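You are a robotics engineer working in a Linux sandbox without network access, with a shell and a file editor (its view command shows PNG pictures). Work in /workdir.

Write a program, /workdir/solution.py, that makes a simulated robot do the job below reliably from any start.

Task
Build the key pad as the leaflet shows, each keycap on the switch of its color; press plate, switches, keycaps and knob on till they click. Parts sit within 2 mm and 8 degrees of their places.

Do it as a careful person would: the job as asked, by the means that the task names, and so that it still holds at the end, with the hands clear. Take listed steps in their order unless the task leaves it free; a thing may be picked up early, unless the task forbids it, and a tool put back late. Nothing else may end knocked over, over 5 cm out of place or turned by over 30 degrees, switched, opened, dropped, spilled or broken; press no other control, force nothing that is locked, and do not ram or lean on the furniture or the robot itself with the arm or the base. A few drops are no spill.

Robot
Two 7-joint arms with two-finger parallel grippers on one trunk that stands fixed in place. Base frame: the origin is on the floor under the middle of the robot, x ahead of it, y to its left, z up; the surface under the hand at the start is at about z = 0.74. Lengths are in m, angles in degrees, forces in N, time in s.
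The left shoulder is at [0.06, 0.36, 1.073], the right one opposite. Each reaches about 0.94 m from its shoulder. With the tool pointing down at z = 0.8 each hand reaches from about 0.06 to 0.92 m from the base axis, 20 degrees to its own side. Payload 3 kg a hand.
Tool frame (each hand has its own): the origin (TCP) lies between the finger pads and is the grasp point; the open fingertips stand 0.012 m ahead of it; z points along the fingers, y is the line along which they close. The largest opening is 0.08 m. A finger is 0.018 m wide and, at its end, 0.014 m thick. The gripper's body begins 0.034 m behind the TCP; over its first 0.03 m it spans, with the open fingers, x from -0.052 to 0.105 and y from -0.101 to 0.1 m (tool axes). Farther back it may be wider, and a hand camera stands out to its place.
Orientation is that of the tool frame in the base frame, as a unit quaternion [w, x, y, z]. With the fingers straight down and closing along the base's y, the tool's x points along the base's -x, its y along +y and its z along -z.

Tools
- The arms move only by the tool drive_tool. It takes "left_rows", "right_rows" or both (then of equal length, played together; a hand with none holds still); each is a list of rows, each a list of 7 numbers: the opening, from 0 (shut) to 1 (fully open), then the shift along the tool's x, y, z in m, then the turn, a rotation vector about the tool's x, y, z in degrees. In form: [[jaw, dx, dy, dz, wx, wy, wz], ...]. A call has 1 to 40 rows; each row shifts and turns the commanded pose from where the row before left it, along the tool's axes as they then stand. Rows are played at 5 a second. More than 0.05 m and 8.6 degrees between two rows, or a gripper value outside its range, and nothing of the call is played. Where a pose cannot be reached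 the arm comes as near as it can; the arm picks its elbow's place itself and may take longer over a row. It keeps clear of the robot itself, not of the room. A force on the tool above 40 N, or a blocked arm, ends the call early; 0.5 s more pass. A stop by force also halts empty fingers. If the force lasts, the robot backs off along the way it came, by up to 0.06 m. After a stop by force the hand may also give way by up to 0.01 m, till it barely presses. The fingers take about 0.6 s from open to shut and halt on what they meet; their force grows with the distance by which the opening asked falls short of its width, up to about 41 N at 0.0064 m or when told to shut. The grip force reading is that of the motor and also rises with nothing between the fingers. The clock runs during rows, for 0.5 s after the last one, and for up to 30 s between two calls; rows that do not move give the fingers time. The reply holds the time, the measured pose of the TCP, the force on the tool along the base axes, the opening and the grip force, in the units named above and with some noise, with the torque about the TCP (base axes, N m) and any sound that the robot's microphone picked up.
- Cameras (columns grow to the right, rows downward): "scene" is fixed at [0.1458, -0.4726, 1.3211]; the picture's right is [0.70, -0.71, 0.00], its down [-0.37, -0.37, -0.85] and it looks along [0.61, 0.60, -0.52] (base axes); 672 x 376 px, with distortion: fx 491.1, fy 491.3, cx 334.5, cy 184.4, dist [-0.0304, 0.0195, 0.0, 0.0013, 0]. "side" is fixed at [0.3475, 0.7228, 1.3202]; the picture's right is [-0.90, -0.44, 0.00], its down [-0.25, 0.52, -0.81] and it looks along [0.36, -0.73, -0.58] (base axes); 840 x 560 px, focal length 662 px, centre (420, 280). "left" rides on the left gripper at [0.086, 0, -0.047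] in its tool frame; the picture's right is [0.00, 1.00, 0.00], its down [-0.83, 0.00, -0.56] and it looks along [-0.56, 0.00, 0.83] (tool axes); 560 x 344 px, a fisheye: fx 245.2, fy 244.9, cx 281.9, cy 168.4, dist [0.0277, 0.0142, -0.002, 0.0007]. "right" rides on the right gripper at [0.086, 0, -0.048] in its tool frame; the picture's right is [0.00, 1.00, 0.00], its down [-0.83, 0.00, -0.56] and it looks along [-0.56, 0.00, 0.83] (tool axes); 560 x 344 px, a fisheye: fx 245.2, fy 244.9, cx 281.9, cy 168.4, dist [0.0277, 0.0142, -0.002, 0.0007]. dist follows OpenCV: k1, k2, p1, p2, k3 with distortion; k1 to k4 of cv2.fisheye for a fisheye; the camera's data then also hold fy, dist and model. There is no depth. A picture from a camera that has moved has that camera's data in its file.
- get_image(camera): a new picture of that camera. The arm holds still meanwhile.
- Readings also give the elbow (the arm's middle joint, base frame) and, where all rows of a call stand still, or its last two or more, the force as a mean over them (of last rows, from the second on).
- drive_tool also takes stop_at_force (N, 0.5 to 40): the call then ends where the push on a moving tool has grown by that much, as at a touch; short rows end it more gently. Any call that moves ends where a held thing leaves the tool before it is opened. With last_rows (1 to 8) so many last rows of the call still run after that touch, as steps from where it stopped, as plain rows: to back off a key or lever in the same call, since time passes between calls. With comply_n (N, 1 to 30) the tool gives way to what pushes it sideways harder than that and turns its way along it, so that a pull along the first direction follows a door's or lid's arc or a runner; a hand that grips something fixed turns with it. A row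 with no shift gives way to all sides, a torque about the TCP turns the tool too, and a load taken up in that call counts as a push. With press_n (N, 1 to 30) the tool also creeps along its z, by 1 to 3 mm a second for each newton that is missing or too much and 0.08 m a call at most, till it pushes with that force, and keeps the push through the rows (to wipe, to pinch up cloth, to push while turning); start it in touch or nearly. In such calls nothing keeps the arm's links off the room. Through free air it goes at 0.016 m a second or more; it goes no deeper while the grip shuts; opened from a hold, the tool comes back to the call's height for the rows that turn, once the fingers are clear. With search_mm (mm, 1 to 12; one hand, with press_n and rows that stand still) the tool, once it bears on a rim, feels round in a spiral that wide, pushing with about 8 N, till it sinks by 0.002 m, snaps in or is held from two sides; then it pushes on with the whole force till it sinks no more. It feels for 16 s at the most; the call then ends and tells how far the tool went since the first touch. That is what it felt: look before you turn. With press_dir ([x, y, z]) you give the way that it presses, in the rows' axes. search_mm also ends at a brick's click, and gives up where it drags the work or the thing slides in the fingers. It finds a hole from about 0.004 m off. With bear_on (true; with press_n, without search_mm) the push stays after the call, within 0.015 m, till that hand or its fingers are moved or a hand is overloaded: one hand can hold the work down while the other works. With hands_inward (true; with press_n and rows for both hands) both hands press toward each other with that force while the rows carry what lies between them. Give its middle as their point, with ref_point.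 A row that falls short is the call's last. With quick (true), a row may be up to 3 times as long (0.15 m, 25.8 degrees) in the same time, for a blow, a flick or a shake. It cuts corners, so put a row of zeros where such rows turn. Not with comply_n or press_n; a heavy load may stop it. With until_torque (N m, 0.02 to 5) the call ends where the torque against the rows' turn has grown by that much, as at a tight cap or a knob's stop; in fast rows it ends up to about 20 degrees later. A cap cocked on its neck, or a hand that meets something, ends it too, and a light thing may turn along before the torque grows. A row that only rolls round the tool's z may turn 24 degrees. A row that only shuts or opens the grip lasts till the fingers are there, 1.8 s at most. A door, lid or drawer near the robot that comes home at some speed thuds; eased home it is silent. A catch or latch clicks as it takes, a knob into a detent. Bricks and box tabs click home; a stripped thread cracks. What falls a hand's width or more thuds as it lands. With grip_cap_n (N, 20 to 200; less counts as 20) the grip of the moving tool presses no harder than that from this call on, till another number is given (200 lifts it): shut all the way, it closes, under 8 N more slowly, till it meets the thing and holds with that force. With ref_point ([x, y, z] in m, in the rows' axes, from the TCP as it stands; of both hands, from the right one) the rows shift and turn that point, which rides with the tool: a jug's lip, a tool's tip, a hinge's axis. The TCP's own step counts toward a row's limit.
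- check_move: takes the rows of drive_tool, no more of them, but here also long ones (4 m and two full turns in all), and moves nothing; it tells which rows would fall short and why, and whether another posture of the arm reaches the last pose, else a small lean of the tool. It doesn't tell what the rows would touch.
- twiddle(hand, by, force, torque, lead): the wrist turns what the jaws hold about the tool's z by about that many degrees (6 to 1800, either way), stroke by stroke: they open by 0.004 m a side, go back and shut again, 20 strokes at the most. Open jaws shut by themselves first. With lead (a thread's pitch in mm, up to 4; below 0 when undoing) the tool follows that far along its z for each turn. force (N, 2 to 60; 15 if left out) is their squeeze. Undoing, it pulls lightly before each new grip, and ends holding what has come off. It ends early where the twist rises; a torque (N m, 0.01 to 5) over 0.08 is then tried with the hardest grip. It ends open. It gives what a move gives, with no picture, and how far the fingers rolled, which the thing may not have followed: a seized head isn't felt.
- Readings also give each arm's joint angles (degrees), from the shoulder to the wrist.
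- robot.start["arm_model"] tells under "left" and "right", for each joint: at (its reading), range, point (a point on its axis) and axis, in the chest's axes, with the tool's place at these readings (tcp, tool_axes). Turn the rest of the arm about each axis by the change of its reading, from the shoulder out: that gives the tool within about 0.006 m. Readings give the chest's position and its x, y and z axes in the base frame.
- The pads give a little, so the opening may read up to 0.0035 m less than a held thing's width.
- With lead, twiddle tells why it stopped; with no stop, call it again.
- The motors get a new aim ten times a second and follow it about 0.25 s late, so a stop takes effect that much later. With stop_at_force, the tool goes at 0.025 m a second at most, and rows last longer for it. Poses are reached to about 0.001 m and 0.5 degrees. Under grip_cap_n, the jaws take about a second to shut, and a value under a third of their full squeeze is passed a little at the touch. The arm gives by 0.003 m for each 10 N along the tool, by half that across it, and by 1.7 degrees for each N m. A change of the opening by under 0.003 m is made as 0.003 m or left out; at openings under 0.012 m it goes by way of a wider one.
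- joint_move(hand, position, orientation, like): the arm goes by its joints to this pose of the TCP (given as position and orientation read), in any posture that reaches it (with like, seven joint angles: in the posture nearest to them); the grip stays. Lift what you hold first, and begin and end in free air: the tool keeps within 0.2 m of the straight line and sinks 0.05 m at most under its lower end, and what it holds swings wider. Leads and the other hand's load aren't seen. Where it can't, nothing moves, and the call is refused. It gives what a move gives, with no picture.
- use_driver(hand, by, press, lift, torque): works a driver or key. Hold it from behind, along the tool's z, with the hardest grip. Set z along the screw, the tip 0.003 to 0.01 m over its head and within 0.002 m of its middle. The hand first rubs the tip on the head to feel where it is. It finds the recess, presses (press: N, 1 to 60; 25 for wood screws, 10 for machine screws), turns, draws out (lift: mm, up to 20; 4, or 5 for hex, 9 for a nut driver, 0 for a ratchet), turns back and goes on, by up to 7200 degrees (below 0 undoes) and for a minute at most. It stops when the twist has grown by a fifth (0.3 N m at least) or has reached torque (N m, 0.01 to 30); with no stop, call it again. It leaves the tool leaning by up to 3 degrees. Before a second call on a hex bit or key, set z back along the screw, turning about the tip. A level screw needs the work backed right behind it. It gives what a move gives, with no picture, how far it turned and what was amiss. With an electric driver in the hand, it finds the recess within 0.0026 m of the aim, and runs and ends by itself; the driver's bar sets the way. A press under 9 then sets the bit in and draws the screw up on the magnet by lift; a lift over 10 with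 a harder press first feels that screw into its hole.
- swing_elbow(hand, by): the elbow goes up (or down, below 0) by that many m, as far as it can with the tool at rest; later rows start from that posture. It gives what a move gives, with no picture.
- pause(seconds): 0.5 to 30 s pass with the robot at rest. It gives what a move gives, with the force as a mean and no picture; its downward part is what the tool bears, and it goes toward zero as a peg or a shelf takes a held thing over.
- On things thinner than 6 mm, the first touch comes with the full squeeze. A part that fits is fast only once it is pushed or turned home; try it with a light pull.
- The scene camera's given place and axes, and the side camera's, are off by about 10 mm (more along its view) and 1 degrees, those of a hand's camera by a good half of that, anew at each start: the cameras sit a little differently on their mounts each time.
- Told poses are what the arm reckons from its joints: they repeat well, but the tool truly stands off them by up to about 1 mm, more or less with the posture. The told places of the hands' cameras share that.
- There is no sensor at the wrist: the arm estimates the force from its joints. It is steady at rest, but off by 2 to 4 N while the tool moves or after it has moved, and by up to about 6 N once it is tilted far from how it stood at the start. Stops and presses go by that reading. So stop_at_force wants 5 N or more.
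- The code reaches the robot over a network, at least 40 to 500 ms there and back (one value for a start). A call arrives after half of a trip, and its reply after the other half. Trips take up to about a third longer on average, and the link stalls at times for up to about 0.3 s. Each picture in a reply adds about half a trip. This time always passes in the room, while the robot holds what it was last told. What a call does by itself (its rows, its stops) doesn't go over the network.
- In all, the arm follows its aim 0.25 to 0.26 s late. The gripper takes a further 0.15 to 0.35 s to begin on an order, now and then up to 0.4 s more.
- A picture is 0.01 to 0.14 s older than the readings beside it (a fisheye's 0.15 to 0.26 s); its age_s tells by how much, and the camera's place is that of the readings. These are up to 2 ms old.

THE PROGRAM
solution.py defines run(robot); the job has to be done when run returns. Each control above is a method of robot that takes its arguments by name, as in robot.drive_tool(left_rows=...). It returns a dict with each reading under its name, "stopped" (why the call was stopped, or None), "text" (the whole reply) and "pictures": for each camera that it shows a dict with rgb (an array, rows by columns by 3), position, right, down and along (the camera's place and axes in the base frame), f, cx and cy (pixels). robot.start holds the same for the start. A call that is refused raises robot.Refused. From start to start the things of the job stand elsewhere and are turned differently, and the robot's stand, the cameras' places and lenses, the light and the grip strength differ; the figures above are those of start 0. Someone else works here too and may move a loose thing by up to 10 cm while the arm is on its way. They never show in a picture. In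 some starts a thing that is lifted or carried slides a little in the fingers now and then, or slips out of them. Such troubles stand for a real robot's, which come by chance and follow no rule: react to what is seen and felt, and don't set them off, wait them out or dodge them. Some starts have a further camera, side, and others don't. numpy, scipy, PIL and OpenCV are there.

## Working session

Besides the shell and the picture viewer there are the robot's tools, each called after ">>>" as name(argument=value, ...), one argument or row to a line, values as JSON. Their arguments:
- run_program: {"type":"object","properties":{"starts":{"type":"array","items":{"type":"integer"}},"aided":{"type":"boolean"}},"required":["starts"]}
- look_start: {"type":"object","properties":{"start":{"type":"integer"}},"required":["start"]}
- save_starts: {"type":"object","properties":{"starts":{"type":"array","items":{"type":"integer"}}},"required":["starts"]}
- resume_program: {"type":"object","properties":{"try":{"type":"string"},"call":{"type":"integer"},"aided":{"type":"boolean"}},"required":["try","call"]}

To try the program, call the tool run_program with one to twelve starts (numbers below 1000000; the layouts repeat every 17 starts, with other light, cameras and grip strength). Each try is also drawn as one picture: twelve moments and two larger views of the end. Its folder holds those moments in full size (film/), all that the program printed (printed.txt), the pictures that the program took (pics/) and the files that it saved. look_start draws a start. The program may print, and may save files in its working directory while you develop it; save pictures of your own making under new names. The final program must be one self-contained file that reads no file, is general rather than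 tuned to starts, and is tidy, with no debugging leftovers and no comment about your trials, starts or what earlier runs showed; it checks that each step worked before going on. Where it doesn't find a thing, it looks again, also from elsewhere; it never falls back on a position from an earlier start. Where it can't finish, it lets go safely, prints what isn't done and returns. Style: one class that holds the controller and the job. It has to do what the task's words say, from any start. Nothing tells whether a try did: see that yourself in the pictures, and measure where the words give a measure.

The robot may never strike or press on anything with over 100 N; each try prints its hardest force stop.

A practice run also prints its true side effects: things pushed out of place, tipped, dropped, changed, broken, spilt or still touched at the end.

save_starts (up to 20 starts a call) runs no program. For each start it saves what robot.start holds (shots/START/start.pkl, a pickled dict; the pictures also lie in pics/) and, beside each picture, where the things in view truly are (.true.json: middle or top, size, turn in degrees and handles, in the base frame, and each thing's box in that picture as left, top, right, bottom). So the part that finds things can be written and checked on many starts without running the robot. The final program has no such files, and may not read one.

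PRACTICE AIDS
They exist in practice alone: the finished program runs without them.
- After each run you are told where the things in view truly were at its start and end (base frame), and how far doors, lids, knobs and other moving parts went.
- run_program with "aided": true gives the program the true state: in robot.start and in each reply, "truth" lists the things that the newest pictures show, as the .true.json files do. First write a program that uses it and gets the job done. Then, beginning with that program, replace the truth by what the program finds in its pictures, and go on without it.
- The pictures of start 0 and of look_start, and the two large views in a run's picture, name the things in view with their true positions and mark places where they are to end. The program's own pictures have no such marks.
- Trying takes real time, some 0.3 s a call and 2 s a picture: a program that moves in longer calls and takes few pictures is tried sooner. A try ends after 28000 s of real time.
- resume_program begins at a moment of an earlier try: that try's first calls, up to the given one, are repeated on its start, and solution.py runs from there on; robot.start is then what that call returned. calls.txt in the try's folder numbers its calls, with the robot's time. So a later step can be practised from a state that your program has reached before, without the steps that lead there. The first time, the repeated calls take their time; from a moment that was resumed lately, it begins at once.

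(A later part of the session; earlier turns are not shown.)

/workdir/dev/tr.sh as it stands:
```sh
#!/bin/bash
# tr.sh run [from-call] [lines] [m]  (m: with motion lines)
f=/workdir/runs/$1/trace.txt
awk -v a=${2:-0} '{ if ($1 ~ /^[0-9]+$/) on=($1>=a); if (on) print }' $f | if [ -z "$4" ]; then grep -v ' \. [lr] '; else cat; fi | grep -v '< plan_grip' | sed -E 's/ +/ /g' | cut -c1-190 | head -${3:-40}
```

```bash
cd /workdir; dev/tr.sh 087_start54 125 62 m | cut -c1-150; grep -n "above\|force on the tool" runs/087_start54/trace.txt | head; grep -n -i "706" runs/087_start54/calls.txt | head -3
```

```text
 125 27 205 . l 2 [699.5 -73.5 870.2] F [ 0.2 -0.1 -1.2] w0.0 
 126 28 205 < track right tray True <tray [690.78 -95.76 741.11] y-0.0 t0.1 s1.00> (0.0s)
 126 28 205 < scan 
 <red keycap [ 608.98 -156.12 745.59] y-7.3 t0.0 s1.00>
 <red switch [608.2 -64.57 745.25] y-2.7 t0.0 s0.82>
 <orange keycap [ 677.66 -126.48 745.36] y60.7 t0.0 s1.00>
 <orange switch [684.65 8.55 740.99] y0.9 t0.0 s0.74>
 <yellow keycap [685.69 -82.56 745.38] y14.4 t0.0 s1.00>
 <yellow switch [ 616.04 -125.38 745.71] y0.8 t0.0 s0.75>
 <green keycap [722.66 -96.59 745.18] y-5.6 t0.0 s1.00>
 <green switch [646.66 -45.57 745.08] y51.6 t0.0 s0.83>
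 <blue keycap [739.67 -26.74 745.13] y10.5 t0.0 s1.00>
 <blue switch [ 658.71 -161.25 745.38] y-7.4 t0.0 s0.76>
 <purple keycap [680.78 -45.67 745.23] y15.3 t0.0 s1.00>
 <purple switch [616.05 -81.24 745.35] y-0.6 t0.0 s0.70>
 <knob [ 733.53 -162.45 745.77] y24.0 t0.0 s0.80> (13.3s)
 126 28 205 > inspect [red switch, -31.16]
 127 28 223 . l 16 [ 628.2 -129.2 831.8] F [-0.6 -0.4 0.8] w0.0 
 128 28 224 . l 2 [ 627.3 -128.3 803.8] F [-1.2 -0.6 -0.4] w0.0 
 130 29 226 . l 4 [650.7 -43.4 803.4] F [0.6 0.2 0. ] w0.0 
 131 30 226 < track right tray True <tray [691.56 -95.92 741.07] y0.0 t0.2 s0.96> (0.0s)
 131 30 226 < scan 
 <red switch [607.94 -65.32 745.43] y-3.7 t9.8 s0.66>
 <yellow switch [ 615.67 -125.75 745.35] y1.4 t0.0 s0.77>
 <green switch [646.73 -45.72 745.16] y52.7 t0.0 s0.56>
 <purple switch [615.72 -81.82 745.02] y-0.4 t0.0 s0.72> (5.8s)
 131 30 226 < inspect (5.8s)
 131 30 226 > take [red switch]
 131 30 226 > inspect [red switch, -93.6]
 132 30 236 . l 12 [ 559.3 -111.5 833.5] F [-0.5 0.3 -0.2] w36.0 
 133 30 237 . l 2 [ 559.4 -110.7 803.3] F [ 0.3 -0.1 -0.6] w36.0 
 135 31 239 . l 4 [645.8 -91.3 803.4] F [-0.3 1.1 -0.1] w36.0 
 136 32 239 < track right tray True <tray [691.09 -95.86 740.89] y-0.0 t0.2 s1.00> (0.0s)
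 136 32 239 < scan 
 <red switch [607.87 -65.03 744.68] y-1.3 t0.0 s0.67>
 <yellow switch [ 615.8 -126.17 744.62] y0.5 t0.0 s0.82>
 <green switch [647.14 -45.94 744.14] y51.3 t0.0 s0.91>
 <purple switch [615.87 -82.36 744.29] y-0.1 t0.0 s0.70> (4.4s)
 136 32 239 < inspect (4.5s)
 136 32 239 > pick [red switch, <grip left sq1 c2.8 o23.6 [607.91 -63.03 763.78] y-91 l0>, [<>, <>]]
 137 32 246 . l 3 [608.2 -62.8 795.8] F [-0.4 0.9 0.4] w24.0 
 139 33 248 . l 5 [608.4 -62.9 775.8] F [-0.7 0.6 0.9] w24.0 
 140 33 251 . l 12 [608.4 -62.7 761.7] F [-0.1 1.2 1.6] w24.0 stopped in row 12 (left hand): the force on the tool changed
 141 33 252 . l 5 [608.5 -62.7 761.7] F [-0.4 1.2 1.6] w24.0 stopped in row 4 (left hand): the force on the tool changed 
 142 33 253 . l 1 [607.5 -62.8 763.3] F [-0.6 0.9 0.1] w24.0 
 143 33 256 . l 0 [607.5 -62.8 763.2] F [-0.6 0.8 0. ] w12.9 
 144 33 258 . l 5 [607.5 -63.1 786.9] F [-0.4 -0.4 0.6] w12.9 
 145 33 259 . l 0 [607.5 -63.1 786.9] F [-0.4 -0.4 0.6] w12.6 
 145 33 259 < pick None <red switch [-2.23 0. 18.47] y90.0 t179.8 s0.00> (0.1s)
 145 33 259 > insert []
 145 33 259 > line_up []
 146 33 264 . l 19 [732.9 158.9 814.3] F [-0.2 -0.2 -0. ] w12.6 
 147 34 264 < track plate True <plate [720.88 121.79 766.27] y-86.0 t0.3 s0.98> (0.0s)
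 147 34 264 < line_up <tool [733.01 163.98 779.51] y94.0 t179.8 s0.00> (0.1s)
 147 34 264 > feel_in [<tool [733.01 163.98 779.51] y94.0 t179.8 s0.00>, False]
 148 34 266 . l 6 [733. 163.9 787.4] F [-0.2 -0.6 1. ] w12.6 
 149 34 268 . l 5 [732.9 163.7 783.4] F [-0.3 -0.4 0.6] w12.6 stopped in row 6 (left hand): the force on the tool changed 
 150 34 271 . l 11 [733.2 163.7 782.2] F [-0.5 -0.2 1.1] w12.6 
 151 34 272 . l 2 [733.3 163.5 781.5] F [-0.3 -0.6 0.9] w12.6 stopped in row 3 (left hand): the force on the tool changed 
 151 34 272 < feel_in True (0.0s)
 151 34 272 > push [<tool [733.01 163.98 779.51] y94.0 t179.8 s0.00>]
 152 34 273 . l 0 [733.3 163.5 781.6] F [-0.3 -0.6 1.1] w12.6 
128:  84   25   146       . l 10 [725.   41.4 777. ] F [-0.2 -0.2 -0.9] w10.0  stopped in row 10 (left hand): the force on the tool passed 
133:  89   25   155       . l 7 [716.7 196.4 777.9] F [-0.9  0.5  0.7] w0.0  stopped in row 5 (left hand): the force on the tool changed 
134:  90   25   156       . l 5 [716.7 196.5 777.9] F [-0.9  0.5  0.4] w0.0  stopped in row 4 (left hand): the force on the tool changed 
218: 140   33   251     . l 12 [608.4 -62.7 761.7] F [-0.1  1.2  1.6] w24.0  stopped in row 12 (left hand): the force on the tool changed
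219: 141   33   252     . l 5 [608.5 -62.7 761.7] F [-0.4  1.2  1.6] w24.0  stopped in row 4 (left hand): the force on the tool changed 
232: 149   34   268     . l 5 [732.9 163.7 783.4] F [-0.3 -0.4  0.6] w12.6  stopped in row 6 (left hand): the force on the tool changed 
234: 151   34   272     . l 2 [733.3 163.5 781.5] F [-0.3 -0.6  0.9] w12.6  stopped in row 3 (left hand): the force on the tool changed 
491: 280   75   617       . l 20 [710.2 114.7 793.2] F [-0.8  0.3  1.2] w0.0  stopped in row 18 (left hand): the force on the tool changed
492: 281   75   618       . l 6 [710.2 114.6 793.1] F [-0.5  0.   1.1] w0.0  stopped in row 4 (left hand): the force on the tool changed 
614: 339   91   766       . l 20 [711.3 117.1 793.1] F [ 0.  -0.7  1.5] w0.0 ['heard: pop'] stopped in row 19 (left hand): the force on the tool changed
```

View /workdir/runs/087_start54/film.png

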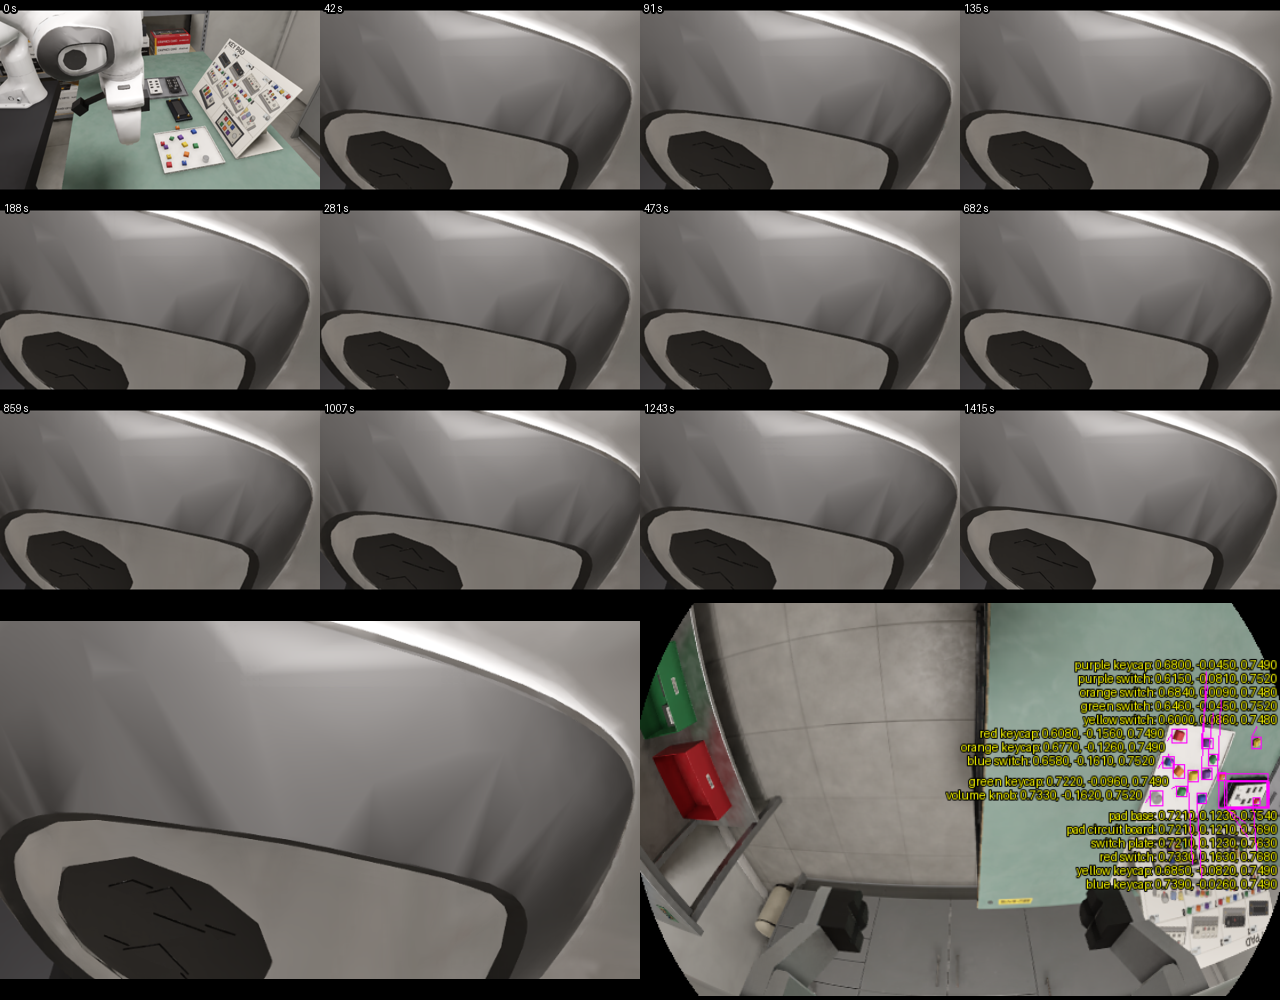

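```bash
cd /workdir; dev/tr.sh 087_start54 76 46 m | cut -c1-150; sed -n 82,90p runs/087_start54/calls.txt | cut -c1-400
```

```text
 76 23 133 . l 5 [720.2 116.7 800.4] F [ 0.8 0.2 -1. ] w63.6 
 76 23 133 > take [plate]
 76 23 133 > locate [plate, -87.1]
 77 23 135 . l 3 [686.5 105.5 850. ] F [-1.2 0.5 -0.4] w79.6 
 78 24 135 < match plate <plate [720.5 116.97 765.47] y-87.1 t0.2 s1.00> (0.3s)
 79 24 137 . l 3 [755.6 109.3 850.4] F [-0.7 0.2 1.2] w79.6 
 80 25 137 < track plate True <plate [720.7 116.72 764.91] y-87.1 t0.3 s1.00> (0.0s)
 80 25 137 < locate <plate [720.7 116.72 764.91] y-87.1 t0.3 s1.00> (0.4s)
 80 25 137 < is_seated plate True (0.0s)
 80 25 137 > finish [plate]
 80 25 137 > centre_board []
 81 25 140 . l 4 [725.2 36.8 793.3] F [-1.1 0.6 -0.3] w0.0 
 82 25 141 . l 3 [724.9 36.4 781. ] F [-0. -0.6 -0.7] w0.0 
 83 25 143 . l 7 [725.1 36.3 769.1] F [-0.8 0.4 0.4] w0.0 
 84 25 146 . l 10 [725. 41.4 777. ] F [-0.2 -0.2 -0.9] w10.0 stopped in row 10 (left hand): the force on the tool passed 
 85 25 147 . l 1 [722.1 31.8 794.4] F [-0.2 0.9 0.5] w0.0 
 86 25 149 . l 4 [722. 32.2 818.6] F [ 0.5 0.6 -0.3] w0.0 
 87 25 152 . l 6 [716.8 196.3 793.3] F [-0.1 0.6 -0. ] w0.0 
 88 25 153 . l 3 [716.8 196.4 781.4] F [-0.4 0.1 0.4] w0.0 
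 89 25 155 . l 7 [716.7 196.4 777.9] F [-0.9 0.5 0.7] w0.0 stopped in row 5 (left hand): the force on the tool changed 
 90 25 156 . l 5 [716.7 196.5 777.9] F [-0.9 0.5 0.4] w0.0 stopped in row 4 (left hand): the force on the tool changed 
 91 25 158 . l 4 [716.9 196.1 801.6] F [-0.1 0.1 -0.2] w0.0 
 91 25 158 > press [<plate [720.7 116.72 764.91] y-87.1 t0.3 s1.00>]
 92 25 160 . l 4 [720.7 117.2 796.5] F [-0.1 -0.8 -1.4] w0.0 
 93 25 162 . l 4 [720.6 117.1 780.1] F [ 0.5 -0.7 0.1] w0.0 
 93 25 162 > push [<tool [720.7 116.72 776.43] y92.9 t180.0 s0.00>, 1]
 94 25 163 . l 0 [720.6 117.1 780.2] F [ 0.4 -0.7 0.2] w0.0 
 95 25 164 . l 1 [720.9 116.9 779.1] F [ 0.6 -0.9 -0.1] w0.0 
 96 25 166 . l 1 [721. 116.8 778.7] F [ 0.2 -0.9 1. ] w0.0 
 97 25 167 . l 1 [721. 116.8 778.8] F [-0.2 -0.6 2.4] w0.0 
 98 25 168 . l 1 [721. 116.8 778.7] F [-1.3 0. 4.4] w0.0 
 99 25 169 . l 1 [721.1 116.8 778.7] F [-2.2 0.3 6.3] w0.0 
 100 25 170 . l 1 [721. 116.8 778.7] F [ 0.2 -0.3 7.2] w0.0 
 101 25 172 . l 1 [721. 116.9 778.7] F [-0.7 0. 9.1] w0.0 
 102 25 173 . l 1 [721.1 116.9 778.6] F [-1.7 0.4 11. ] w0.0 
 103 25 174 . l 1 [721. 116.9 778.6] F [ 0.7 -0.2 11.9] w0.0 
 104 25 175 . l 1 [721. 116.8 778.6] F [-0.2 1.8 14. ] w0.0 
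 105 25 176 . l 1 [720.8 116.9 778.7] F [-1.2 0.5 15.7] w0.0 
 106 25 177 . l 1 [720.8 117. 778.7] F [ 1.1 -0.1 16.6] w0.0 
 107 25 179 . l 1 [720.8 116.9 778.7] F [ 0.1 0.3 18.4] w0.0 
 108 25 180 . l 1 [720.8 116.9 778.6] F [-0.9 0.7 20.4] w0.0 
 109 25 181 . l 1 [720.8 116.9 778.6] F [-1.8 1.1 22.3] w0.0 
 110 25 182 . l 1 [720.8 116.9 778.5] F [-2.8 1.4 24.2] w0.0 
 111 25 183 . l 1 [720.8 116.9 778.5] F [ 2. -1.5 23.9] w0.0 
 112 25 184 . l 1 [720.8 117. 778.5] F [ 1. -1.2 25.8] w0.0 
 113 25 186 . l 1 [720.7 117. 778.4] F [ 0. -0.8 27.6] w0.0 
82 141.1 s drive_tool
83 143.4 s drive_tool
84 146.0 s drive_tool
85 147.2 s drive_tool
86 149.0 s drive_tool
87 151.8 s drive_tool
88 153.3 s drive_tool
89 155.0 s drive_tool
90 156.3 s drive_tool
```

```bash
cd /workdir; dev/tr.sh 087_start54 165 400 | grep -v "keycap \[\|knob \[\|track .* tray\|< scan *$\|< inspect\|<red sw\|<green sw\|<blue sw\|<purple sw\|<orange sw" | cut -c1-150 | head -110
```

```text
 <yellow switch [ 615.82 -125.59 745.36] y0.2 t0.0 s0.65>
 168 36 295 > pick [yellow switch, <grip left sq1 c0.7 o23.6 [ 615.82 -125.59 764.46] y-90 l0>, [<>, <>]]
 177 37 319 < pick None <yellow switch [-0.02 -0. 18.8 ] y90.0 t179.9 s0.00> (0.1s)
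 177 37 319 > insert []
 177 37 319 > line_up []
 178 37 323 ! line_up RuntimeError('the yellow switch has slipped out of the fingers')
 178 37 323 ! insert RuntimeError('the yellow switch has slipped out of the fingers')
 178 37 323 > recover []
 178 37 323 > take [yellow switch]
 178 37 323 > inspect [yellow switch, -22.05]
 183 39 333 < scan (5.6s)
 183 39 333 > hunt [yellow switch]
 <yellow switch [708.55 112.16 770.16] y22.5 t97.4 s0.74>
 190 42 348 > inspect [yellow switch, -28.96]
 <yellow switch [707.76 112.66 772.45] y40.7 t103.8 s0.64> (3.2s)
 195 44 367 > take [yellow switch]
 195 44 367 > inspect [yellow switch, -107.7]
 <yellow switch [710.19 109.78 767.32] y-35.5 t89.2 s0.78> (3.0s)
 200 46 378 > pick [yellow switch, <grip left sq0 c48.4 o25.5 [708.3 106.44 781.98] y61 l22>, [<>, <>]]
 202 46 387 * swing_elbow left [ 52. 47. -32. 93. 1. 44. 89.] -> [ 36. 43. -13. 93. -19. 46. 100.] [ 0.1 -0.2 0.2]
 204 47 390 ! pick RuntimeError('the yellow switch is not where it was')
 204 47 390 ! take RuntimeError('the yellow switch is not where it was')
 204 47 390 > recover []
 204 47 390 > take [yellow switch]
 204 47 390 > inspect [yellow switch, 60.6]
 208 49 395 < match right tray None (0.0s)
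 <yellow switch [707.57 114.28 771.4 ] y61.4 t105.7 s0.57> (3.9s)
 208 49 395 > pick [yellow switch, <grip left sq0 c50.4 o25.5 [706.61 105.77 782.8 ] y-98 l46>, [<>, <>]]
 211 50 406 ! pick RuntimeError('the yellow switch is not where it was')
 211 50 406 ! take RuntimeError('the yellow switch is not where it was')
 211 50 406 > recover []
 211 50 406 > take [yellow switch]
 211 50 406 > inspect [yellow switch, -97.54]
 215 52 412 < match left tray None (0.0s)
 215 52 412 < scan (4.0s)
 215 52 412 > hunt [yellow switch]
 217 52 419 * swing_elbow left [ 8. 33. 19. 99. -13. 50. -2.] -> [ 8. 33. 19. 99. -13. 50. -2.] [ 0. 0. -0.1]
 223 54 428 * swing_elbow left [ -7. 42. 34. 90. -27. 56. -90.] -> [ 12. 37. 9. 91. -7. 52. -101.] [ 0. 0. -0.1]
 <yellow switch [709.79 110.96 769.07] y-16.8 t91.8 s0.85>
 225 55 430 > inspect [yellow switch, -34.54]
 <yellow switch [708.02 112.52 772.08] y42.9 t102.2 s0.72> (3.3s)
 230 57 452 > take [yellow switch]
 230 57 452 > inspect [yellow switch, -108.5]
 235 59 463 < scan (3.4s)
 235 59 463 > hunt [yellow switch]
 <yellow switch [707.25 112.48 772.73] y35.4 t103.4 s0.69>
 251 65 508 > inspect [yellow switch, -14.74]
 <yellow switch [710.08 111.46 772.13] y61.4 t105.4 s0.61> (4.8s)
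 256 67 529 > take [yellow switch]
 256 67 529 > inspect [yellow switch, 60.3]
 258 67 538 * swing_elbow left [ 34. 54. -23. 73. 22. 58. 68.] -> [ 29. 52. -15. 73. 14. 56. 72.] [ 0. -0.1 0.1]
 262 69 543 < match right tray None (0.0s)
 <yellow switch [706.95 113.55 772.8 ] y47.9 t107.7 s0.69> (4.2s)
 262 69 543 > pick [yellow switch, <grip left sq0 c45.3 o27.0 [705.9 106.2 782.98] y-101 l46>, [<>, <>]]
 265 70 554 ! pick RuntimeError('the yellow switch is not where it was')
 265 70 554 ! take RuntimeError('the yellow switch is not where it was')
 265 70 554 > recover []
 265 70 554 > take [yellow switch]
 265 70 554 > inspect [yellow switch, -100.7]
 269 72 560 < match left tray None (0.0s)
 <yellow switch [709.92 111.09 769.88] y-16.2 t94.4 s0.71> (4.2s)
 269 72 560 > pick [yellow switch, <grip left sq0 c49.3 o28.4 [708.46 108.21 782.56] y60 l22>, [<>, <>]]
 271 72 570 * swing_elbow left [ 50. 46. -30. 94. -1. 43. 90.] -> [ 46. 45. -25. 94. -7. 44. 93.] [-0.3 -0.1 -0.4]
 273 73 573 ! pick RuntimeError('the yellow switch is not where it was')
 273 73 573 ! take RuntimeError('the yellow switch is not where it was')
 273 73 573 > recover []
 273 73 573 > take [yellow switch]
 273 73 573 > inspect [yellow switch, 60.46]
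 277 75 577 < match right tray None (0.0s)
 <yellow switch [707.49 114.04 770.8 ] y42.5 t104.0 s0.61> (3.9s)
 277 75 577 > make_room [yellow switch]
 277 75 577 > shove [yellow switch]
 277 75 577 < plan_shove None (27.1s)
 277 75 577 < shove False (27.1s)
 277 75 577 > drag [yellow switch, f, left]
 277 75 577 < plan_drag yellow switch [<tool [709.36 115.27 790.04] y158.8 t180.0 s0.00>, [-19.98 -0.88 0. ]] (0.8s)
 284 75 624 < drag True (0.8s)
 284 75 624 > take [yellow switch]
 284 75 624 > inspect [yellow switch, -100]
 286 75 628 * swing_elbow left [ 8. 36. 21. 105. -18. 43. -62.] -> [ 22. 34. 6. 105. -5. 41. -70.] [ 0. -0.2 0.1]
 290 77 633 < match left tray None (0.0s)
 <yellow switch [708.28 108.51 768.18] y-77.5 t73.3 s0.60> (3.3s)
 290 77 633 > inspect [yellow switch, -100]
 <yellow switch [702.56 109.85 775.22] y-115.5 t70.1 s0.68> (4.4s)
 294 79 640 > pick [yellow switch, <grip left sq0 c24.1 o24.3 [700.18 102.89 788.94] y-109 l46>, [<>, <>]]
 300 80 656 ! pick RuntimeError('the fingers have not taken hold of the yellow switch')
 300 80 656 ! take RuntimeError('the fingers have not taken hold of the yellow switch')
 300 80 656 > recover []
 301 80 658 > take [yellow switch]
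 301 80 658 > inspect [yellow switch, -127.2]
 <yellow switch [706.38 115.95 768.54] y-117.4 t71.1 s0.61> (3.8s)
 306 82 664 > pick [yellow switch, <grip left sq0 c30.6 o26.8 [706.79 108.58 782.17] y-89 l46>, [<>, <>]]
 317 83 686 ! pick RuntimeError('the fingers have not taken hold of the yellow switch')
 317 83 686 ! take RuntimeError('the fingers have not taken hold of the yellow switch')
 317 83 686 > recover []
 318 83 688 > take [yellow switch]
 318 83 688 > inspect [yellow switch, -107.5]
 322 85 693 < match left tray None (0.0s)
 <yellow switch [707. 114.99 767.44] y-116.1 t65.4 s0.88> (3.7s)
 322 85 693 > pick [yellow switch, <grip left sq0 c37.2 o26.9 [707.35 113.98 781.02] y86 l0>, [<>, <>]]
 324 85 704 * swing_elbow left [ 46. 47. -31. 91. 29. 51. 90.] -> [ 29. 42. -10. 92. 9. 47. 101.] [-0.1 0.3 0.1]
 326 86 707 ! pick RuntimeError('the yellow switch is not where it was')
 326 86 707 ! take RuntimeError('the yellow switch is not where it was')
 326 86 707 > recover []
 326 86 707 > take [yellow switch]
 326 86 707 > inspect [yellow switch, 85.64]
 <yellow switch [706.18 115.64 768.43] y-29.1 t63.6 s0.68> (4.6s)
 330 88 711 > pick [yellow switch, <grip left sq0 c35.2 o29.9 [706.88 111.91 782.87] y-64 l30>, [<>, <>]]
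 333 89 724 ! pick RuntimeError('the yellow switch is not where it was')
 333 89 724 ! take RuntimeError('the yellow switch is not where it was')
```

```bash
cd /workdir; dev/tr.sh 087_start54 334 400 | grep -v "keycap \[\|knob \[\|track .* tray\|< inspect\|<red sw\|<green sw\|<blue sw\|<purple sw\|<orange sw\|swing_elbow\|match .* tray" | cut -c1-130 | head -70; sed -n '/    def pick/,/    def make_room/p' src/g_grasp.py
```

```text
 337 91 728 < scan 
 <yellow switch [708.36 115.85 768.68] y-51.3 t64.9 s0.62> (3.7s)
 337 91 728 > make_room [yellow switch]
 337 91 728 > shove [yellow switch]
 337 91 728 < plan_shove None (29.3s)
 337 91 728 < shove False (29.3s)
 337 91 728 > drag [yellow switch, f, left]
 337 91 728 < plan_drag yellow switch [<tool [710.77 117.4 792.66] y159.0 t180.0 s0.00>, [-30.32 -10.24 0. ]] (0.8s)
 343 91 774 < drag True (0.8s)
 343 91 774 > take [yellow switch]
 343 91 774 > inspect [yellow switch, -82.67]
 349 93 782 < scan (3.7s)
 349 93 782 > hunt [yellow switch]
 357 96 797 < scan 
 <yellow switch [680.53 -57.76 767.56] y-79.0 t93.4 s0.63>
 357 96 797 > inspect [yellow switch, -35.36]
 362 98 818 < scan 
 369 101 832 < scan 
 377 104 859 < scan 
 385 107 883 < scan (2.1s)
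 387 107 890 > calibrate [right tray]
 408 115 920 < calibrate <tray [690.81 -94.83 738.53] y-0.2 t0.2 s0.98> mount [-3.85 0.68 5.07] [ 0.37 -0.26 0.05] (0.9s)
 408 115 920 < scan 
 <yellow switch [668.81 99.4 738.3 ] y115.8 t31.5 s0.64>
 417 118 966 < scan 
 426 121 998 < scan (0.4s)
 434 124 1012 < scan (0.8s)
 442 127 1028 < scan 
 450 130 1051 < scan (0.3s)
 459 133 1069 < scan 
 468 136 1088 < scan (0.4s)
 477 139 1104 < scan 
 486 142 1125 < scan (0.4s)
 495 145 1142 < scan 
 504 148 1160 < scan (0.5s)
 513 151 1176 < scan (0.4s)
 521 154 1190 < scan (6.0s)
 529 157 1209 < scan (2.1s)
 537 160 1225 < scan (6.9s)
 537 160 1225 ! hunt RuntimeError('the yellow switch is not to be found')
 537 160 1225 ! take RuntimeError('the yellow switch is not to be found')
 537 160 1225 > recover []
 537 160 1225 > take [yellow switch]
 539 160 1237 > inspect [yellow switch, -154.2]
 545 162 1247 < scan 
 <yellow switch [665.5 105.48 753.13] y118.6 t136.4 s0.66> (3.9s)
 545 162 1247 > shove [yellow switch]
 545 162 1247 < plan_shove [left, <tool [669.64 130.6 757.91] y168.6 t180.0 s0.00>, [ -3.15 -15.69 0. ]] (0.1s)
 553 162 1272 < shove True (0.2s)
 553 162 1272 > take [yellow switch]
 553 162 1272 > inspect [yellow switch, 28.64]
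 557 164 1278 < scan 
 <yellow switch [663.2 90.21 747.38] y70.7 t110.5 s0.53> (4.4s)
 557 164 1278 > take [yellow switch]
 557 164 1278 > inspect [yellow switch, -24.09]
 562 166 1294 < scan 
 <yellow switch [661.19 89.03 753.51] y111.6 t137.0 s0.71> (4.1s)
 562 166 1294 > pick [yellow switch, <grip left sq0 c84.5 o32.2 [658.26 88.38 763.23] y146 l8>, [<>, <>]]
 571 167 1319 < pick None <yellow switch [ 1.57 -0. 10.31] y-180.0 t50.7 s0.00> (0.1s)
 571 167 1319 > set_down []
 571 167 1319 < plan_drop <tool [584.31 87.83 756.38] y-167.6 t134.0 s0.00> (0.6s)
 576 167 1337 > take [yellow switch]
 576 167 1337 > inspect [yellow switch, 12.66]
 580 169 1342 < scan 
 <yellow switch [577.76 84.78 750.12] y-2.0 t101.2 s0.74> (1.3s)
 580 169 1342 > pick [yellow switch, <grip left sq0 c37.7 o23.6 [568.7 84.98 758.14] y-1 l22>, [<>, <>]]
 587 170 1355 < pick None <yellow switch [-5.03 0. 10.95] y-0.0 t100.9 s0.00> (0.1s)
 587 170 1355 > set_down []
 587 170 1355 < plan_drop <tool [579.84 88.12 756.84] y-151.1 t134.0 s0.00> (0.3s)
 591 170 1367 > take [yellow switch]
    def pick(self, name, grip, views):
        """Takes a part and lifts it."""
        part = self.things[name]
        hand = relative(grip.pose, part)
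        self.arm.jaw = grip.span / OPENING
        self.travel(raised(grip.pose, 32 * MM))
        last = self.look()
        check = copy(part)
        fit([check], [last], (2, 2, 0.3, 0, 0, 1), self.others(name))
        if check.score < 0.4 and part.kind in HEART:
            raise RuntimeError(f"the {name} is not where it was")
        fit([part], views + [last], (1, 1, 1, 0, 0, 2), self.others(name), (3, 2, 1.5))
        pose = placed(hand, part)
        self.bad_grips.append(pose)
        self.settle(raised(pose, 12 * MM))
        standing = part.kind in HEART and tilt_of(part.R) < 5
        height = lowest(finger_boxes(pose, 0, 0)) - part.p[2]
        deeper = height + 3 * MM if standing else grip.deeper
        touch = self.lower(raised(pose, -deeper)) - deeper
        if touch > 1.5 * MM:
            raise RuntimeError(f"a finger has met something beside the {name}")
        if standing:
            error = (touch + height) * (-2.2 * MM < touch + height < 3.6 * MM)
            part.p[2] += error
            self.settle(raised(pose, error))
        self.set_jaw(grip.width - SQUEEZE, 6)
        if not self.arm.jaw * OPENING + MM < self.width() < grip.width + 1.5 * MM:
            self.set_jaw(grip.span)
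            raise RuntimeError(f"the fingers have not taken hold of the {name}")
        self.bad_grips, self.tries, self.doubted = [], 0, False
        self.arm.held = gripped(self.things.pop(name), self.tool(), grip.middle)
        self.arm.held.chances, self.arm.held.refused = grip.square * (2 if part.kind in HEART else 3), False
        self.shift(24 * MM * UP, step=6 * MM)
        self.set_jaw(0, 3)
        if self.width() < 0.6 * grip.width:
            self.note_loss()

    def shove(self, name):
        """Pushes a small part from the side to a place where it is easy to take; tells whether it can."""
        plan = self.things[name].kind in HEART and self.plan_shove(self.things[name])
        if not plan:
            return False
        arm, pose, way = plan
        self.engage(arm)
        self.arm.jaw = 0
        self.travel(raised(pose, 25 * MM), rest=6)
        self.settle(raised(pose, 10 * MM))
        self.lower(raised(pose, -3 * MM))
        self.shift(2 * MM * UP)
        self.shift(way + 5 * MM * unit(way), step=3 * MM, stop_at_force=12)
        self.shift(-3 * MM * unit(way))
        self.shift(30 * MM * UP, step=7 * MM)
        self.things[name].p += way
        return True

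    def drag(self, name, suits, arm):
        """Slides a part by its top, or the base by a post, to a place that suits; tells whether the arm can."""
        plan = self.plan_drag(name, suits, arm)
        if not plan:
            return False
        pose, way = plan
        self.engage(arm)
        self.arm.jaw = PINCH / OPENING * (name == "base")
        self.travel(raised(pose, 30 * MM), rest=6)
        if name == "base":
            self.lower(pose)
            self.set_jaw(0)
            self.shift(way + MM * UP, step=4 * MM, stop_at_force=15)
            self.set_jaw(PINCH)
        elif self.lower(raised(pose, -8 * MM)) < 1 * MM:
            raise RuntimeError(f"the fingers have missed the {name}")
        elif self.things[name].kind in HEART:
            self.shift(-2 * MM * UP)
            self.shift(way, step=3 * MM)
        else:
            self.shift(way, step=3 * MM, press_n=5, press_dir=(-UP @ pose.R).tolist())
        self.shift(35 * MM * UP, step=7 * MM)
        self.things[name].p += way
        return True

    def move_base(self, away_from=None):
        """Slides the base to a place where the builder can work on it, well away from a part that lies against it."""
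        self.use(self.builder)
        yaw, around = heading(self.things["base"].p - self.arm.shoulder), self.obstacles("base", "table")
        if away_from or self.sight("base", (10, 0, 120), yaw) and not self.can_work_on(self.things["base"]):
            if not self.drag("base", lambda base: self.can_work_on(base, STRETCH - 0.01) and (
                    clearance(boxes_of(base), stack(boxes_of(away_from)), 0.1) > 50 * MM if away_from
                    else clearance(boxes_of(base), around) > 10 * MM), self.builder):
                raise RuntimeError("there is no better place for the base")
            self.locate("base", yaw)

    def make_room(self, name):
```

```bash
cd /workdir; cat dev/t_crop.py dev/t_why.py; cat src/c_parts.py
```

```text
"""t_crop.py run:k:n:x,y,z|name ... : crops of the n views before picture k"""
from t_scans import *
from t_scan import crop
ims=[]
for a in sys.argv[1:]:
    run,k,n,w=a.split(':');k,n=int(k),int(n);run=run if '_' in run else '037_start'+run
    E=[e for i,e in zip(range(k),entries(run)) if i>=k-n][:2]
    p=np.array(E[-1]['truth'][w]['centre']) if w[0].isalpha() else np.array(eval(w))*MM
    for e in E:
        v=viewof(e,e['mount']);ims.append(cv2.resize(crop(v,p,k=3,size=80),(200,200)))
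grid(ims,6,'f')
"""t_why.py run pic name: why grips fail"""
from t_scans import *
from t_scan import show
run=sys.argv[1];E=list(entries(run));e=E[int(sys.argv[2])];s=builder(run,e);n=sys.argv[3];part=s.things[n];print(show(part),s.builder.name)
for k,t in s.things.items(): print('  ',k,(t.p*1e3).round(),round(yaw_of(t.R)),end=';')
print();ob=s.obstacles(n);around=s.obstacles(n,'table');out=[]
for g in grips_of(part):
    pose=body('tool',g.p,g.R);f=finger_boxes(pose,g.width-2*MM,g.span+3*MM);fc=clearance(f,around)*1e3
    if fc<.6 or lowest(f)<.7396: continue
    for arm in s.arms:
        st=posture(arm,pose)
        if st.stretch<.715 and arm.twist[0]+8<st.twist<arm.twist[1]-8:
            h=clearance([box(pose,*c) for c in HAND_BULK],ob)*1e3;L=[round(clearance([l],ob)*1e3) for l in st.links]
            out.append((round(min(h,*L)),arm.name,round(st.stretch,3),round(yaw_and_lean(g.R)[0]),round(180-tilt_of(g.R)),'hand %.0f'%h,L,'fing %.1f'%fc))
seen=set()
for o in sorted(out,key=lambda o:-o[0]):
    if o[1:2]+o[3:5] not in seen and len(seen)<10: print(o)
    seen.add(o[1:2]+o[3:5])


# ---------------------------------------------------------------------------- small parts

def heart(part):
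    return part.p + part.R[:, 2] * HEART[part.kind]


def lay_out(view, middle, span, cell, others, below=0):
    """The pixels that show a level square round a point, and which of them see on to a depth below it."""
    steps = np.arange(-round(span / cell), round(span / cell) + 1) * cell
    grid = middle + np.dstack([*np.meshgrid(steps, steps), np.zeros((len(steps),) * 2)])
    uv, few = project(view, grid), grid[::3, ::3]
    few = few + (few - view.p) * below / (view.p[2] - middle[2])
    behind = hidden(view.p, few.reshape(-1, 3), view.blocks + boxes_of(*others)).reshape(few.shape[:2])
    sight = in_picture(view, uv) & ~behind.repeat(3, 0).repeat(3, 1)[:len(steps), :len(steps)]
    return uv, sight & (grid[..., 2] < view.p[2] - 0.45 * norm(grid - view.p))


def evidence(view, colour, uv, close=False):
    """What speaks for a part: its colour (-1 to 1); for the knob, edges with twice their angle as the phase.

    In a close look the colour is judged by how the middle stands out from its surroundings.
    """
    if colour:
        vivid, least, weight = sample(painted(view, colour), uv), HUES[colour][2], 1
        if close:
            rim = norm(np.dstack(np.indices(vivid.shape)) / len(vivid) - 0.5)
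            inside, outside = np.percentile(vivid[rim < 0.13], 65), np.percentile(vivid[abs(rim - 0.3) < 0.05], 65)
            least, weight = min(least + 0.03, (inside + outside) / 2), np.clip((inside - outside) / 0.15, 0, 1)
        return np.clip((vivid - least) * 24, -1, 1) * weight
    gy, gx = np.gradient(sample(feature(view, "shade"), uv))
    tensor = cv2.GaussianBlur(np.dstack([gx * gx - gy * gy, 2 * gx * gy, gx * gx + gy * gy]), (0, 0), 0.7)
    plain = np.clip(-np.max([evidence(view, name, uv) for name in HUES], 0), 0, 1)
    return (tensor[..., 0] + 1j * tensor[..., 1]) / (tensor[..., 2] + 0.04 ** 2) * cv2.erode(plain, np.ones((3, 3)))


def correlate(image, kernel):
    return fftconvolve(image, kernel[::-1, ::-1].conj(), "same").real


def spots(colour, layouts, cell, least):
    """Where the views agree on a patch of a colour, or on the knob's top: a list of (cell, strength)."""
    steps = np.arange(-round(13 * MM / cell), round(13 * MM / cell) + 1) * cell / MM
    offsets = steps + 1j * steps[:, None]
    kernel = np.exp(-(np.abs(offsets) / 7.5) ** 3 if colour
                    else 2j * np.angle(offsets) - (np.abs(offsets) - KNOB_SHAPE[0]) ** 2)
    kernel /= np.abs(kernel).sum()
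    total = sum(correlate(evidence(view, colour, uv) * sight, kernel) for view, uv, sight in layouts)
    seen = sum(correlate(sight * 1.0, np.abs(kernel)) for _, _, sight in layouts)
    score = (total + seen * bool(colour)) / (1 + bool(colour)) / np.maximum(seen, 1.7)
    found = []
    for _ in range(4):
        row, column = np.unravel_index(score.argmax(), score.shape)
        if score[row, column] > least:
            found.append((np.array([column, row]) - len(score) // 2, score[row, column]))
        cv2.circle(score, (int(column), int(row)), int(13 * MM / cell), 0, -1)
    return found


def sketch(part, view, shadow, size):
    """How a part shows in the evidence; shadow maps points to the cells of a square of that size."""
    if part.kind == "knob":
        image = np.zeros((size, size), complex)
        points, tangents, _ = edges_of(part, view)["any"]
        if tilt_of(part.R) % 135 > 45:
            flutes, out = join([ring(0 * UP, KNOB_SHAPE[2], z, 24) for z in (5.5, 11)])
            flutes = flutes[out @ unit((view.p - part.p) @ part.R) > 0.5]
            points, tangents = np.vstack([points, flutes]), np.vstack([tangents, np.tile(UP, (len(flutes), 1))])
        a, b = (shadow(q @ part.R.T + part.p) for q in (points, points + tangents * MM))
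        columns, rows = np.clip(np.round(a).astype(int), 0, size - 1).T
        image[rows, columns] = -np.exp(2j * np.arctan2(*(b - a).T[::-1])) * 10
        return image
    image, height = np.zeros((size, size), np.uint8), (view.p - part.p) @ part.R[:, 2] / MM
    layers = [(taper, 255) for taper in TAPERS[part.kind]] + [(HOUSING, 0), (STEM, 0)] * (part.kind == "switch")
    for taper, paint in sorted(layers, key=lambda layer: -max(layer[0][2] - height, height - layer[0][3])):
        blur = np.array([1, 1, 0, 0]) * (-1.2 if paint else 0.8)
        corners = shadow(taper_corners(*taper + blur) @ part.R.T + part.p)
        cv2.fillConvexPoly(image, cv2.convexHull(np.round(corners * 16).astype(np.int32)), paint, cv2.LINE_8, 4)
    return image / 255


def looks_right(part, view):
    """Whether a view shows colour on a keycap's top, and none in its socket, on a switch's stem or on the knob."""
    def colours(radius, z):
        uv = project(view, ring(0 * UP, radius, z, 12)[0] @ part.R.T + part.p)
        return sample(painted(view, part.colour), uv[None])

    if part.kind == "knob":
        return all(evidence(view, colour, project(view, heart(part))[None, None])[0, 0] < 0.5 for colour in HUES)
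    if part.kind == "switch":
        return tilt_of(part.R) > 75 or colours(1, 14).min() < 0.8 * np.median(colours(5, 11))
    facing = unit(view.p - heart(part)) @ part.R[:, 2]
    *middle, rim = (colours(radius, TAPERS["keycap"][-1][3] * (facing > 0)) for radius in (0.7, 2, 3.2, 5.8))
    return abs(facing) < 0.5 or (np.min(middle) < 0.5 * np.percentile(rim, 25)) == (facing < 0)


def in_line(part, point, views):
    """Whether most views show a part in line with a point."""
    return np.mean([hidden(view.p, (2 * point - view.p)[None], boxes_of(part))[0] for view in views]) > 0.5


def hollow_end(knob, views):
    """Below 0 if the views show the knob's hole in its underside or none in its top, above 0 if the reverse."""
    vote, circles = 0, np.array([ring(0 * UP, radius, 0, 12)[0] for radius in (1, 2.5, 6.3)])
    for view in views:
        facing = unit(view.p - heart(knob)) @ knob.R[:, 2]
        end = heart(knob) + np.sign(facing) * HEART["knob"] * knob.R[:, 2]
        shades = sample(feature(view, "shade"), project(view, end + circles @ knob.R.T))
        contrast = max(shades[2].min() - shades[:2].min(), shades[:2].max() - shades[2].max())
        vote += facing * (abs(facing) > 0.3) * np.clip(contrast - 0.2, -0.2, 0.4)
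    return vote


def attitudes(tilts):
    """The ways a square part can lie at some tilts."""
    return [rot("z", yaw) @ rot("y", tilt) for tilt in tilts for yaw in range(0, 360 if tilt % 180 else 90, 15)]


def identify(colour, spot, views, others):
    """The part of a colour (the knob, if None) that best explains the views round a spot."""
    cell, half = 0.6 * MM, 50
    looks = []
    for view in views:
        uv, sight = lay_out(view, spot, half * cell, cell, others)
        if sight[half - 15:half + 16, half - 15:half + 16].mean() > 0.6:
            looks.append((view, evidence(view, colour, uv, True) * sight))
    looks = sorted(looks, key=lambda look: norm(look[0].p - spot))[:4]
    if len(looks) < 2:
        return None
    views = [view for view, _ in looks]
    shifts = np.array(list(product(range(-6, 7), range(-6, 7), range(-6, 7, 2)))) * MM

    def shadow(view, points):
        rays = points - view.p
        return (view.p + rays * ((spot[2] - view.p[2]) / rays[:, 2:]) - spot)[:, :2] / cell + half

    def place(kind, R):
        part, total = body(kind, spot - R[:, 2] * HEART[kind], R, colour), 0
        for view, image in looks:
            kernel = sketch(part, view, lambda points: shadow(view, points) - 20, 61)
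            total = total + sample(correlate(image, kernel), shadow(view, spot + shifts)[None])[0]
        part.p, part.match = part.p + shifts[total.argmax()], total.max()
        return part

    def refine(part):
        fit([part], views, (2, 2, 2, 10, 10, 10), others, (4, 3, 2, 1.5))
        sketches = np.array([sketch(part, view, lambda points: shadow(view, points), 2 * half + 1) for view in views])
        seen = sketches * [lay_out(view, spot, half * cell, cell, others, (spot - heart(part))[2])[1] for view in views]
        part.match = (seen.conj() * [image for _, image in looks]).real.sum()
        part.cover = part.match / max(np.abs(seen).sum(), 0.6 * np.abs(sketches).sum(), 1)
        if np.mean([looks_right(part, view) for view in views]) < 0.5:
            part.match = part.cover = 0
        return part

    def merit(part):
        explained = part.match / max(1, *(other.match for other in tried)) if colour else part.cover / 2
        return explained + 0.5 * part.score + 0.06 * (tilt_of(part.R) < 20)

    tried, most = [], 0
    for tilts in ((0, 180), (30, 65, 100, 135)) if colour else ((0,), (90,)):
        for kind in TAPERS if colour else ["knob"]:
            placings = sorted((place(kind, R) for R in attitudes(tilts)), key=lambda part: -part.match)
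            most = max(most, placings[0].match * bool(colour))
            rough = [next(part for part in placings if abs(tilt_of(part.R) - tilt) < 1) for tilt in tilts]
            tried += [refine(part) for part in rough if part.match > 0.6 * most or not tried]
        best = max(tried, key=merit)
        if best.score > 0.85 and best.cover > 0.8:
            break
    if not colour and hollow_end(best, views) > 0:
        best.p, best.R = 2 * heart(best) - best.p, best.R @ rot("y", 180)
    best.worth = best.score + best.cover
    return best
```

```bash
cd /workdir; n=$(grep -m1 "> centre_board" runs/087_start53/trace.txt | awk '{print $1}'); dev/tr.sh 087_start53 $n 52 m | cut -c1-125 | awk 'NR<20 || NR%3==0 || /heard|stopped|!|</'; dev/tr.sh 087_start53 118 200 | grep -E "force_back \[|! |finish|insert \[|set_down \[|is_seated" | cut -c1-120 | head -30; grep -c . /dev/null; for r in runs/087*; do echo $r $(grep -c "pop" $r/trace.txt); done
```

```text
 96 25 187 < track plate True <plate [666.59 122.55 765.82] y-29.2 t0.2 s0.97> (0.0s)
 96 25 187 < locate <plate [666.59 122.55 765.82] y-29.2 t0.2 s0.97> (0.4s)
 96 25 187 < is_seated plate True (0.0s)
 96 25 187 > finish [plate]
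 96 25 187 > centre_board []
 97 25 190 . l 4 [736.7 83.4 793.9] F [ 1. -0.8 0.1] w0.0 
 98 25 192 . l 3 [736.9 83.3 783.1] F [ 0. -0.3 0.8] w0.0 
 99 25 193 . l 1 [736.9 83.1 782.3] F [ 0.3 -0.3 0.8] w0.0 
 100 25 196 . l 7 [736.6 83.2 769.8] F [ 1.3 -0.7 -0.6] w0.0 
 101 25 199 . l 9 [730.4 86.8 772. ] F [ 5. -3.1 -0.2] w0.0 
 102 25 200 . l 1 [732. 85.6 769.9] F [ 0.3 -0.4 -0.8] w0.0 
 103 25 202 . l 4 [732.2 85.7 794.1] F [ 1. -1.1 -0.5] w0.0 
 104 25 206 . l 10 [594.6 162.8 794.3] F [ 1.1 -0.4 0.2] w0.0 
 105 25 208 . l 3 [596.2 162.4 782.2] F [ 1.4 -0.6 0.2] w0.0 
 106 25 209 . l 1 [594.6 162.4 782.2] F [ 1.4 -0.6 0.3] w0.0 
 107 25 212 . l 7 [595.8 163.1 770.9] F [ 0. -1.2 0.9] w0.0 
 108 25 215 . l 9 [602.5 159.5 770.7] F [-4.3 0.9 0.7] w0.0 
 109 25 216 . l 1 [600.4 160.2 770.7] F [ 0.1 -1.3 0. ] w0.0 
 110 25 218 . l 4 [600.3 160.7 794.9] F [-0.2 -1. -0.5] w0.0 
 110 25 218 > press [<plate [667.49 122.05 765.82] y-29.2 t0.2 s0.97>]
 111 25 221 . l 4 [667.1 121.7 797.2] F [ 1.1 -0.1 -1.3] w0.0 
 112 25 223 > push [<tool [667.49 122.05 777.42] y150.8 t180.0 s0.00>, 1]
 113 25 224 . l 0 [667.6 121.8 780.9] F [ 1.2 -0.7 0.8] w0.0 
 116 25 228 . l 1 [667.6 121.6 778.1] F [ 0.4 -1.2 0.5] w0.0 
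 117 25 230 . l 1 [667.7 121.7 779.4] F [-1.2 -0.6 3.9] w0.5 stopped in row 3 (left hand): the force on the tool passed i
 117 25 230 < push False (0.0s)
 118 25 232 . l 5 [667.7 121.5 806. ] F [ 0. -0.8 -0.2] w0.0 
 118 25 232 < press False (0.0s)
 118 25 232 ! finish RuntimeError("the plate doesn't click in")
 118 25 232 ! take RuntimeError("the plate doesn't click in")
 118 25 232 > locate [plate, -29.16]
 120 26 234 < match plate <plate [666.77 122.4 767.56] y-29.4 t1.4 s0.99> (0.3s)
 121 26 237 . l 3 [692. 148.6 852.6] F [-1.1 -0.3 0.2] w79.4 
 122 27 237 < track plate True <plate [667.12 122.37 767.17] y-29.4 t1.6 s0.98> (0.0s)
 122 27 237 < locate <plate [667.12 122.37 767.17] y-29.4 t1.6 s0.98> (0.4s)
 122 27 237 < is_seated plate False (0.0s)
 122 27 237 > pick [plate, <grip left sq1 c2.4 o66.0 [666.92 122.48 775.46] y-29 l2>, [<>, <>]]
 125 28 242 . l 5 [666.1 122.8 787.4] F [ 1.2 -0.9 1.1] w65.5 
 128 28 248 . l 0 [667.3 122.4 773.7] F [1.5 0.4 1.5] w57.6 
 130 28 252 < pick None <plate [0.3 0. 6.41] y180.0 t180.0 s0.00> (0.1s)
 118 25 232 ! finish RuntimeError("the plate doesn't click in")
 118 25 232 ! take RuntimeError("the plate doesn't click in")
 122 27 237 < is_seated plate False (0.0s)
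 130 28 252 > insert []
 149 30 295 ! insert RuntimeError("the plate doesn't go in")
 150 30 297 > insert []
 167 32 337 ! insert RuntimeError("the plate doesn't go in")
 168 32 339 > insert []
 185 34 379 ! insert RuntimeError("the plate doesn't go in")
 186 34 381 > set_down []
 194 36 398 > force_back [<tool [710.76 98.03 785.9 ] y150.8 t180.0 s0.00>, [-871.9 489.43 16.1 ], 0.006]
 220 36 492 ! check_board RuntimeError('the board has jammed off its place')
 224 38 497 > force_back [<tool [702.86 100.52 785.83] y150.1 t180.0 s0.00>, [-867.38 497.58 8.64], 0.006]
 251 38 598 ! check_board RuntimeError('the board has jammed off its place')
 267 43 624 > insert []
 280 47 649 < is_seated board True (0.0s)
 280 47 649 > finish [board]
 285 49 657 < is_seated plate False (0.0s)
 293 50 672 > insert []
 296 51 678 ! line_up RuntimeError('the plate has slipped out of the fingers')
 296 51 678 ! insert RuntimeError('the plate has slipped out of the fingers')
 300 53 685 < is_seated plate False (0.0s)
 308 54 700 > insert []
 324 58 731 < is_seated plate True (0.0s)
 324 58 731 > finish [plate]
 431 76 995 > set_down []
 450 79 1039 > insert []
0
runs/087_start47 0
runs/087_start48 0
runs/087_start49 0
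runs/087_start50 0
runs/087_start51 0
runs/087_start52 0
runs/087_start53 0
runs/087_start54 2
runs/087_start55 0
runs/087_start56 0
```

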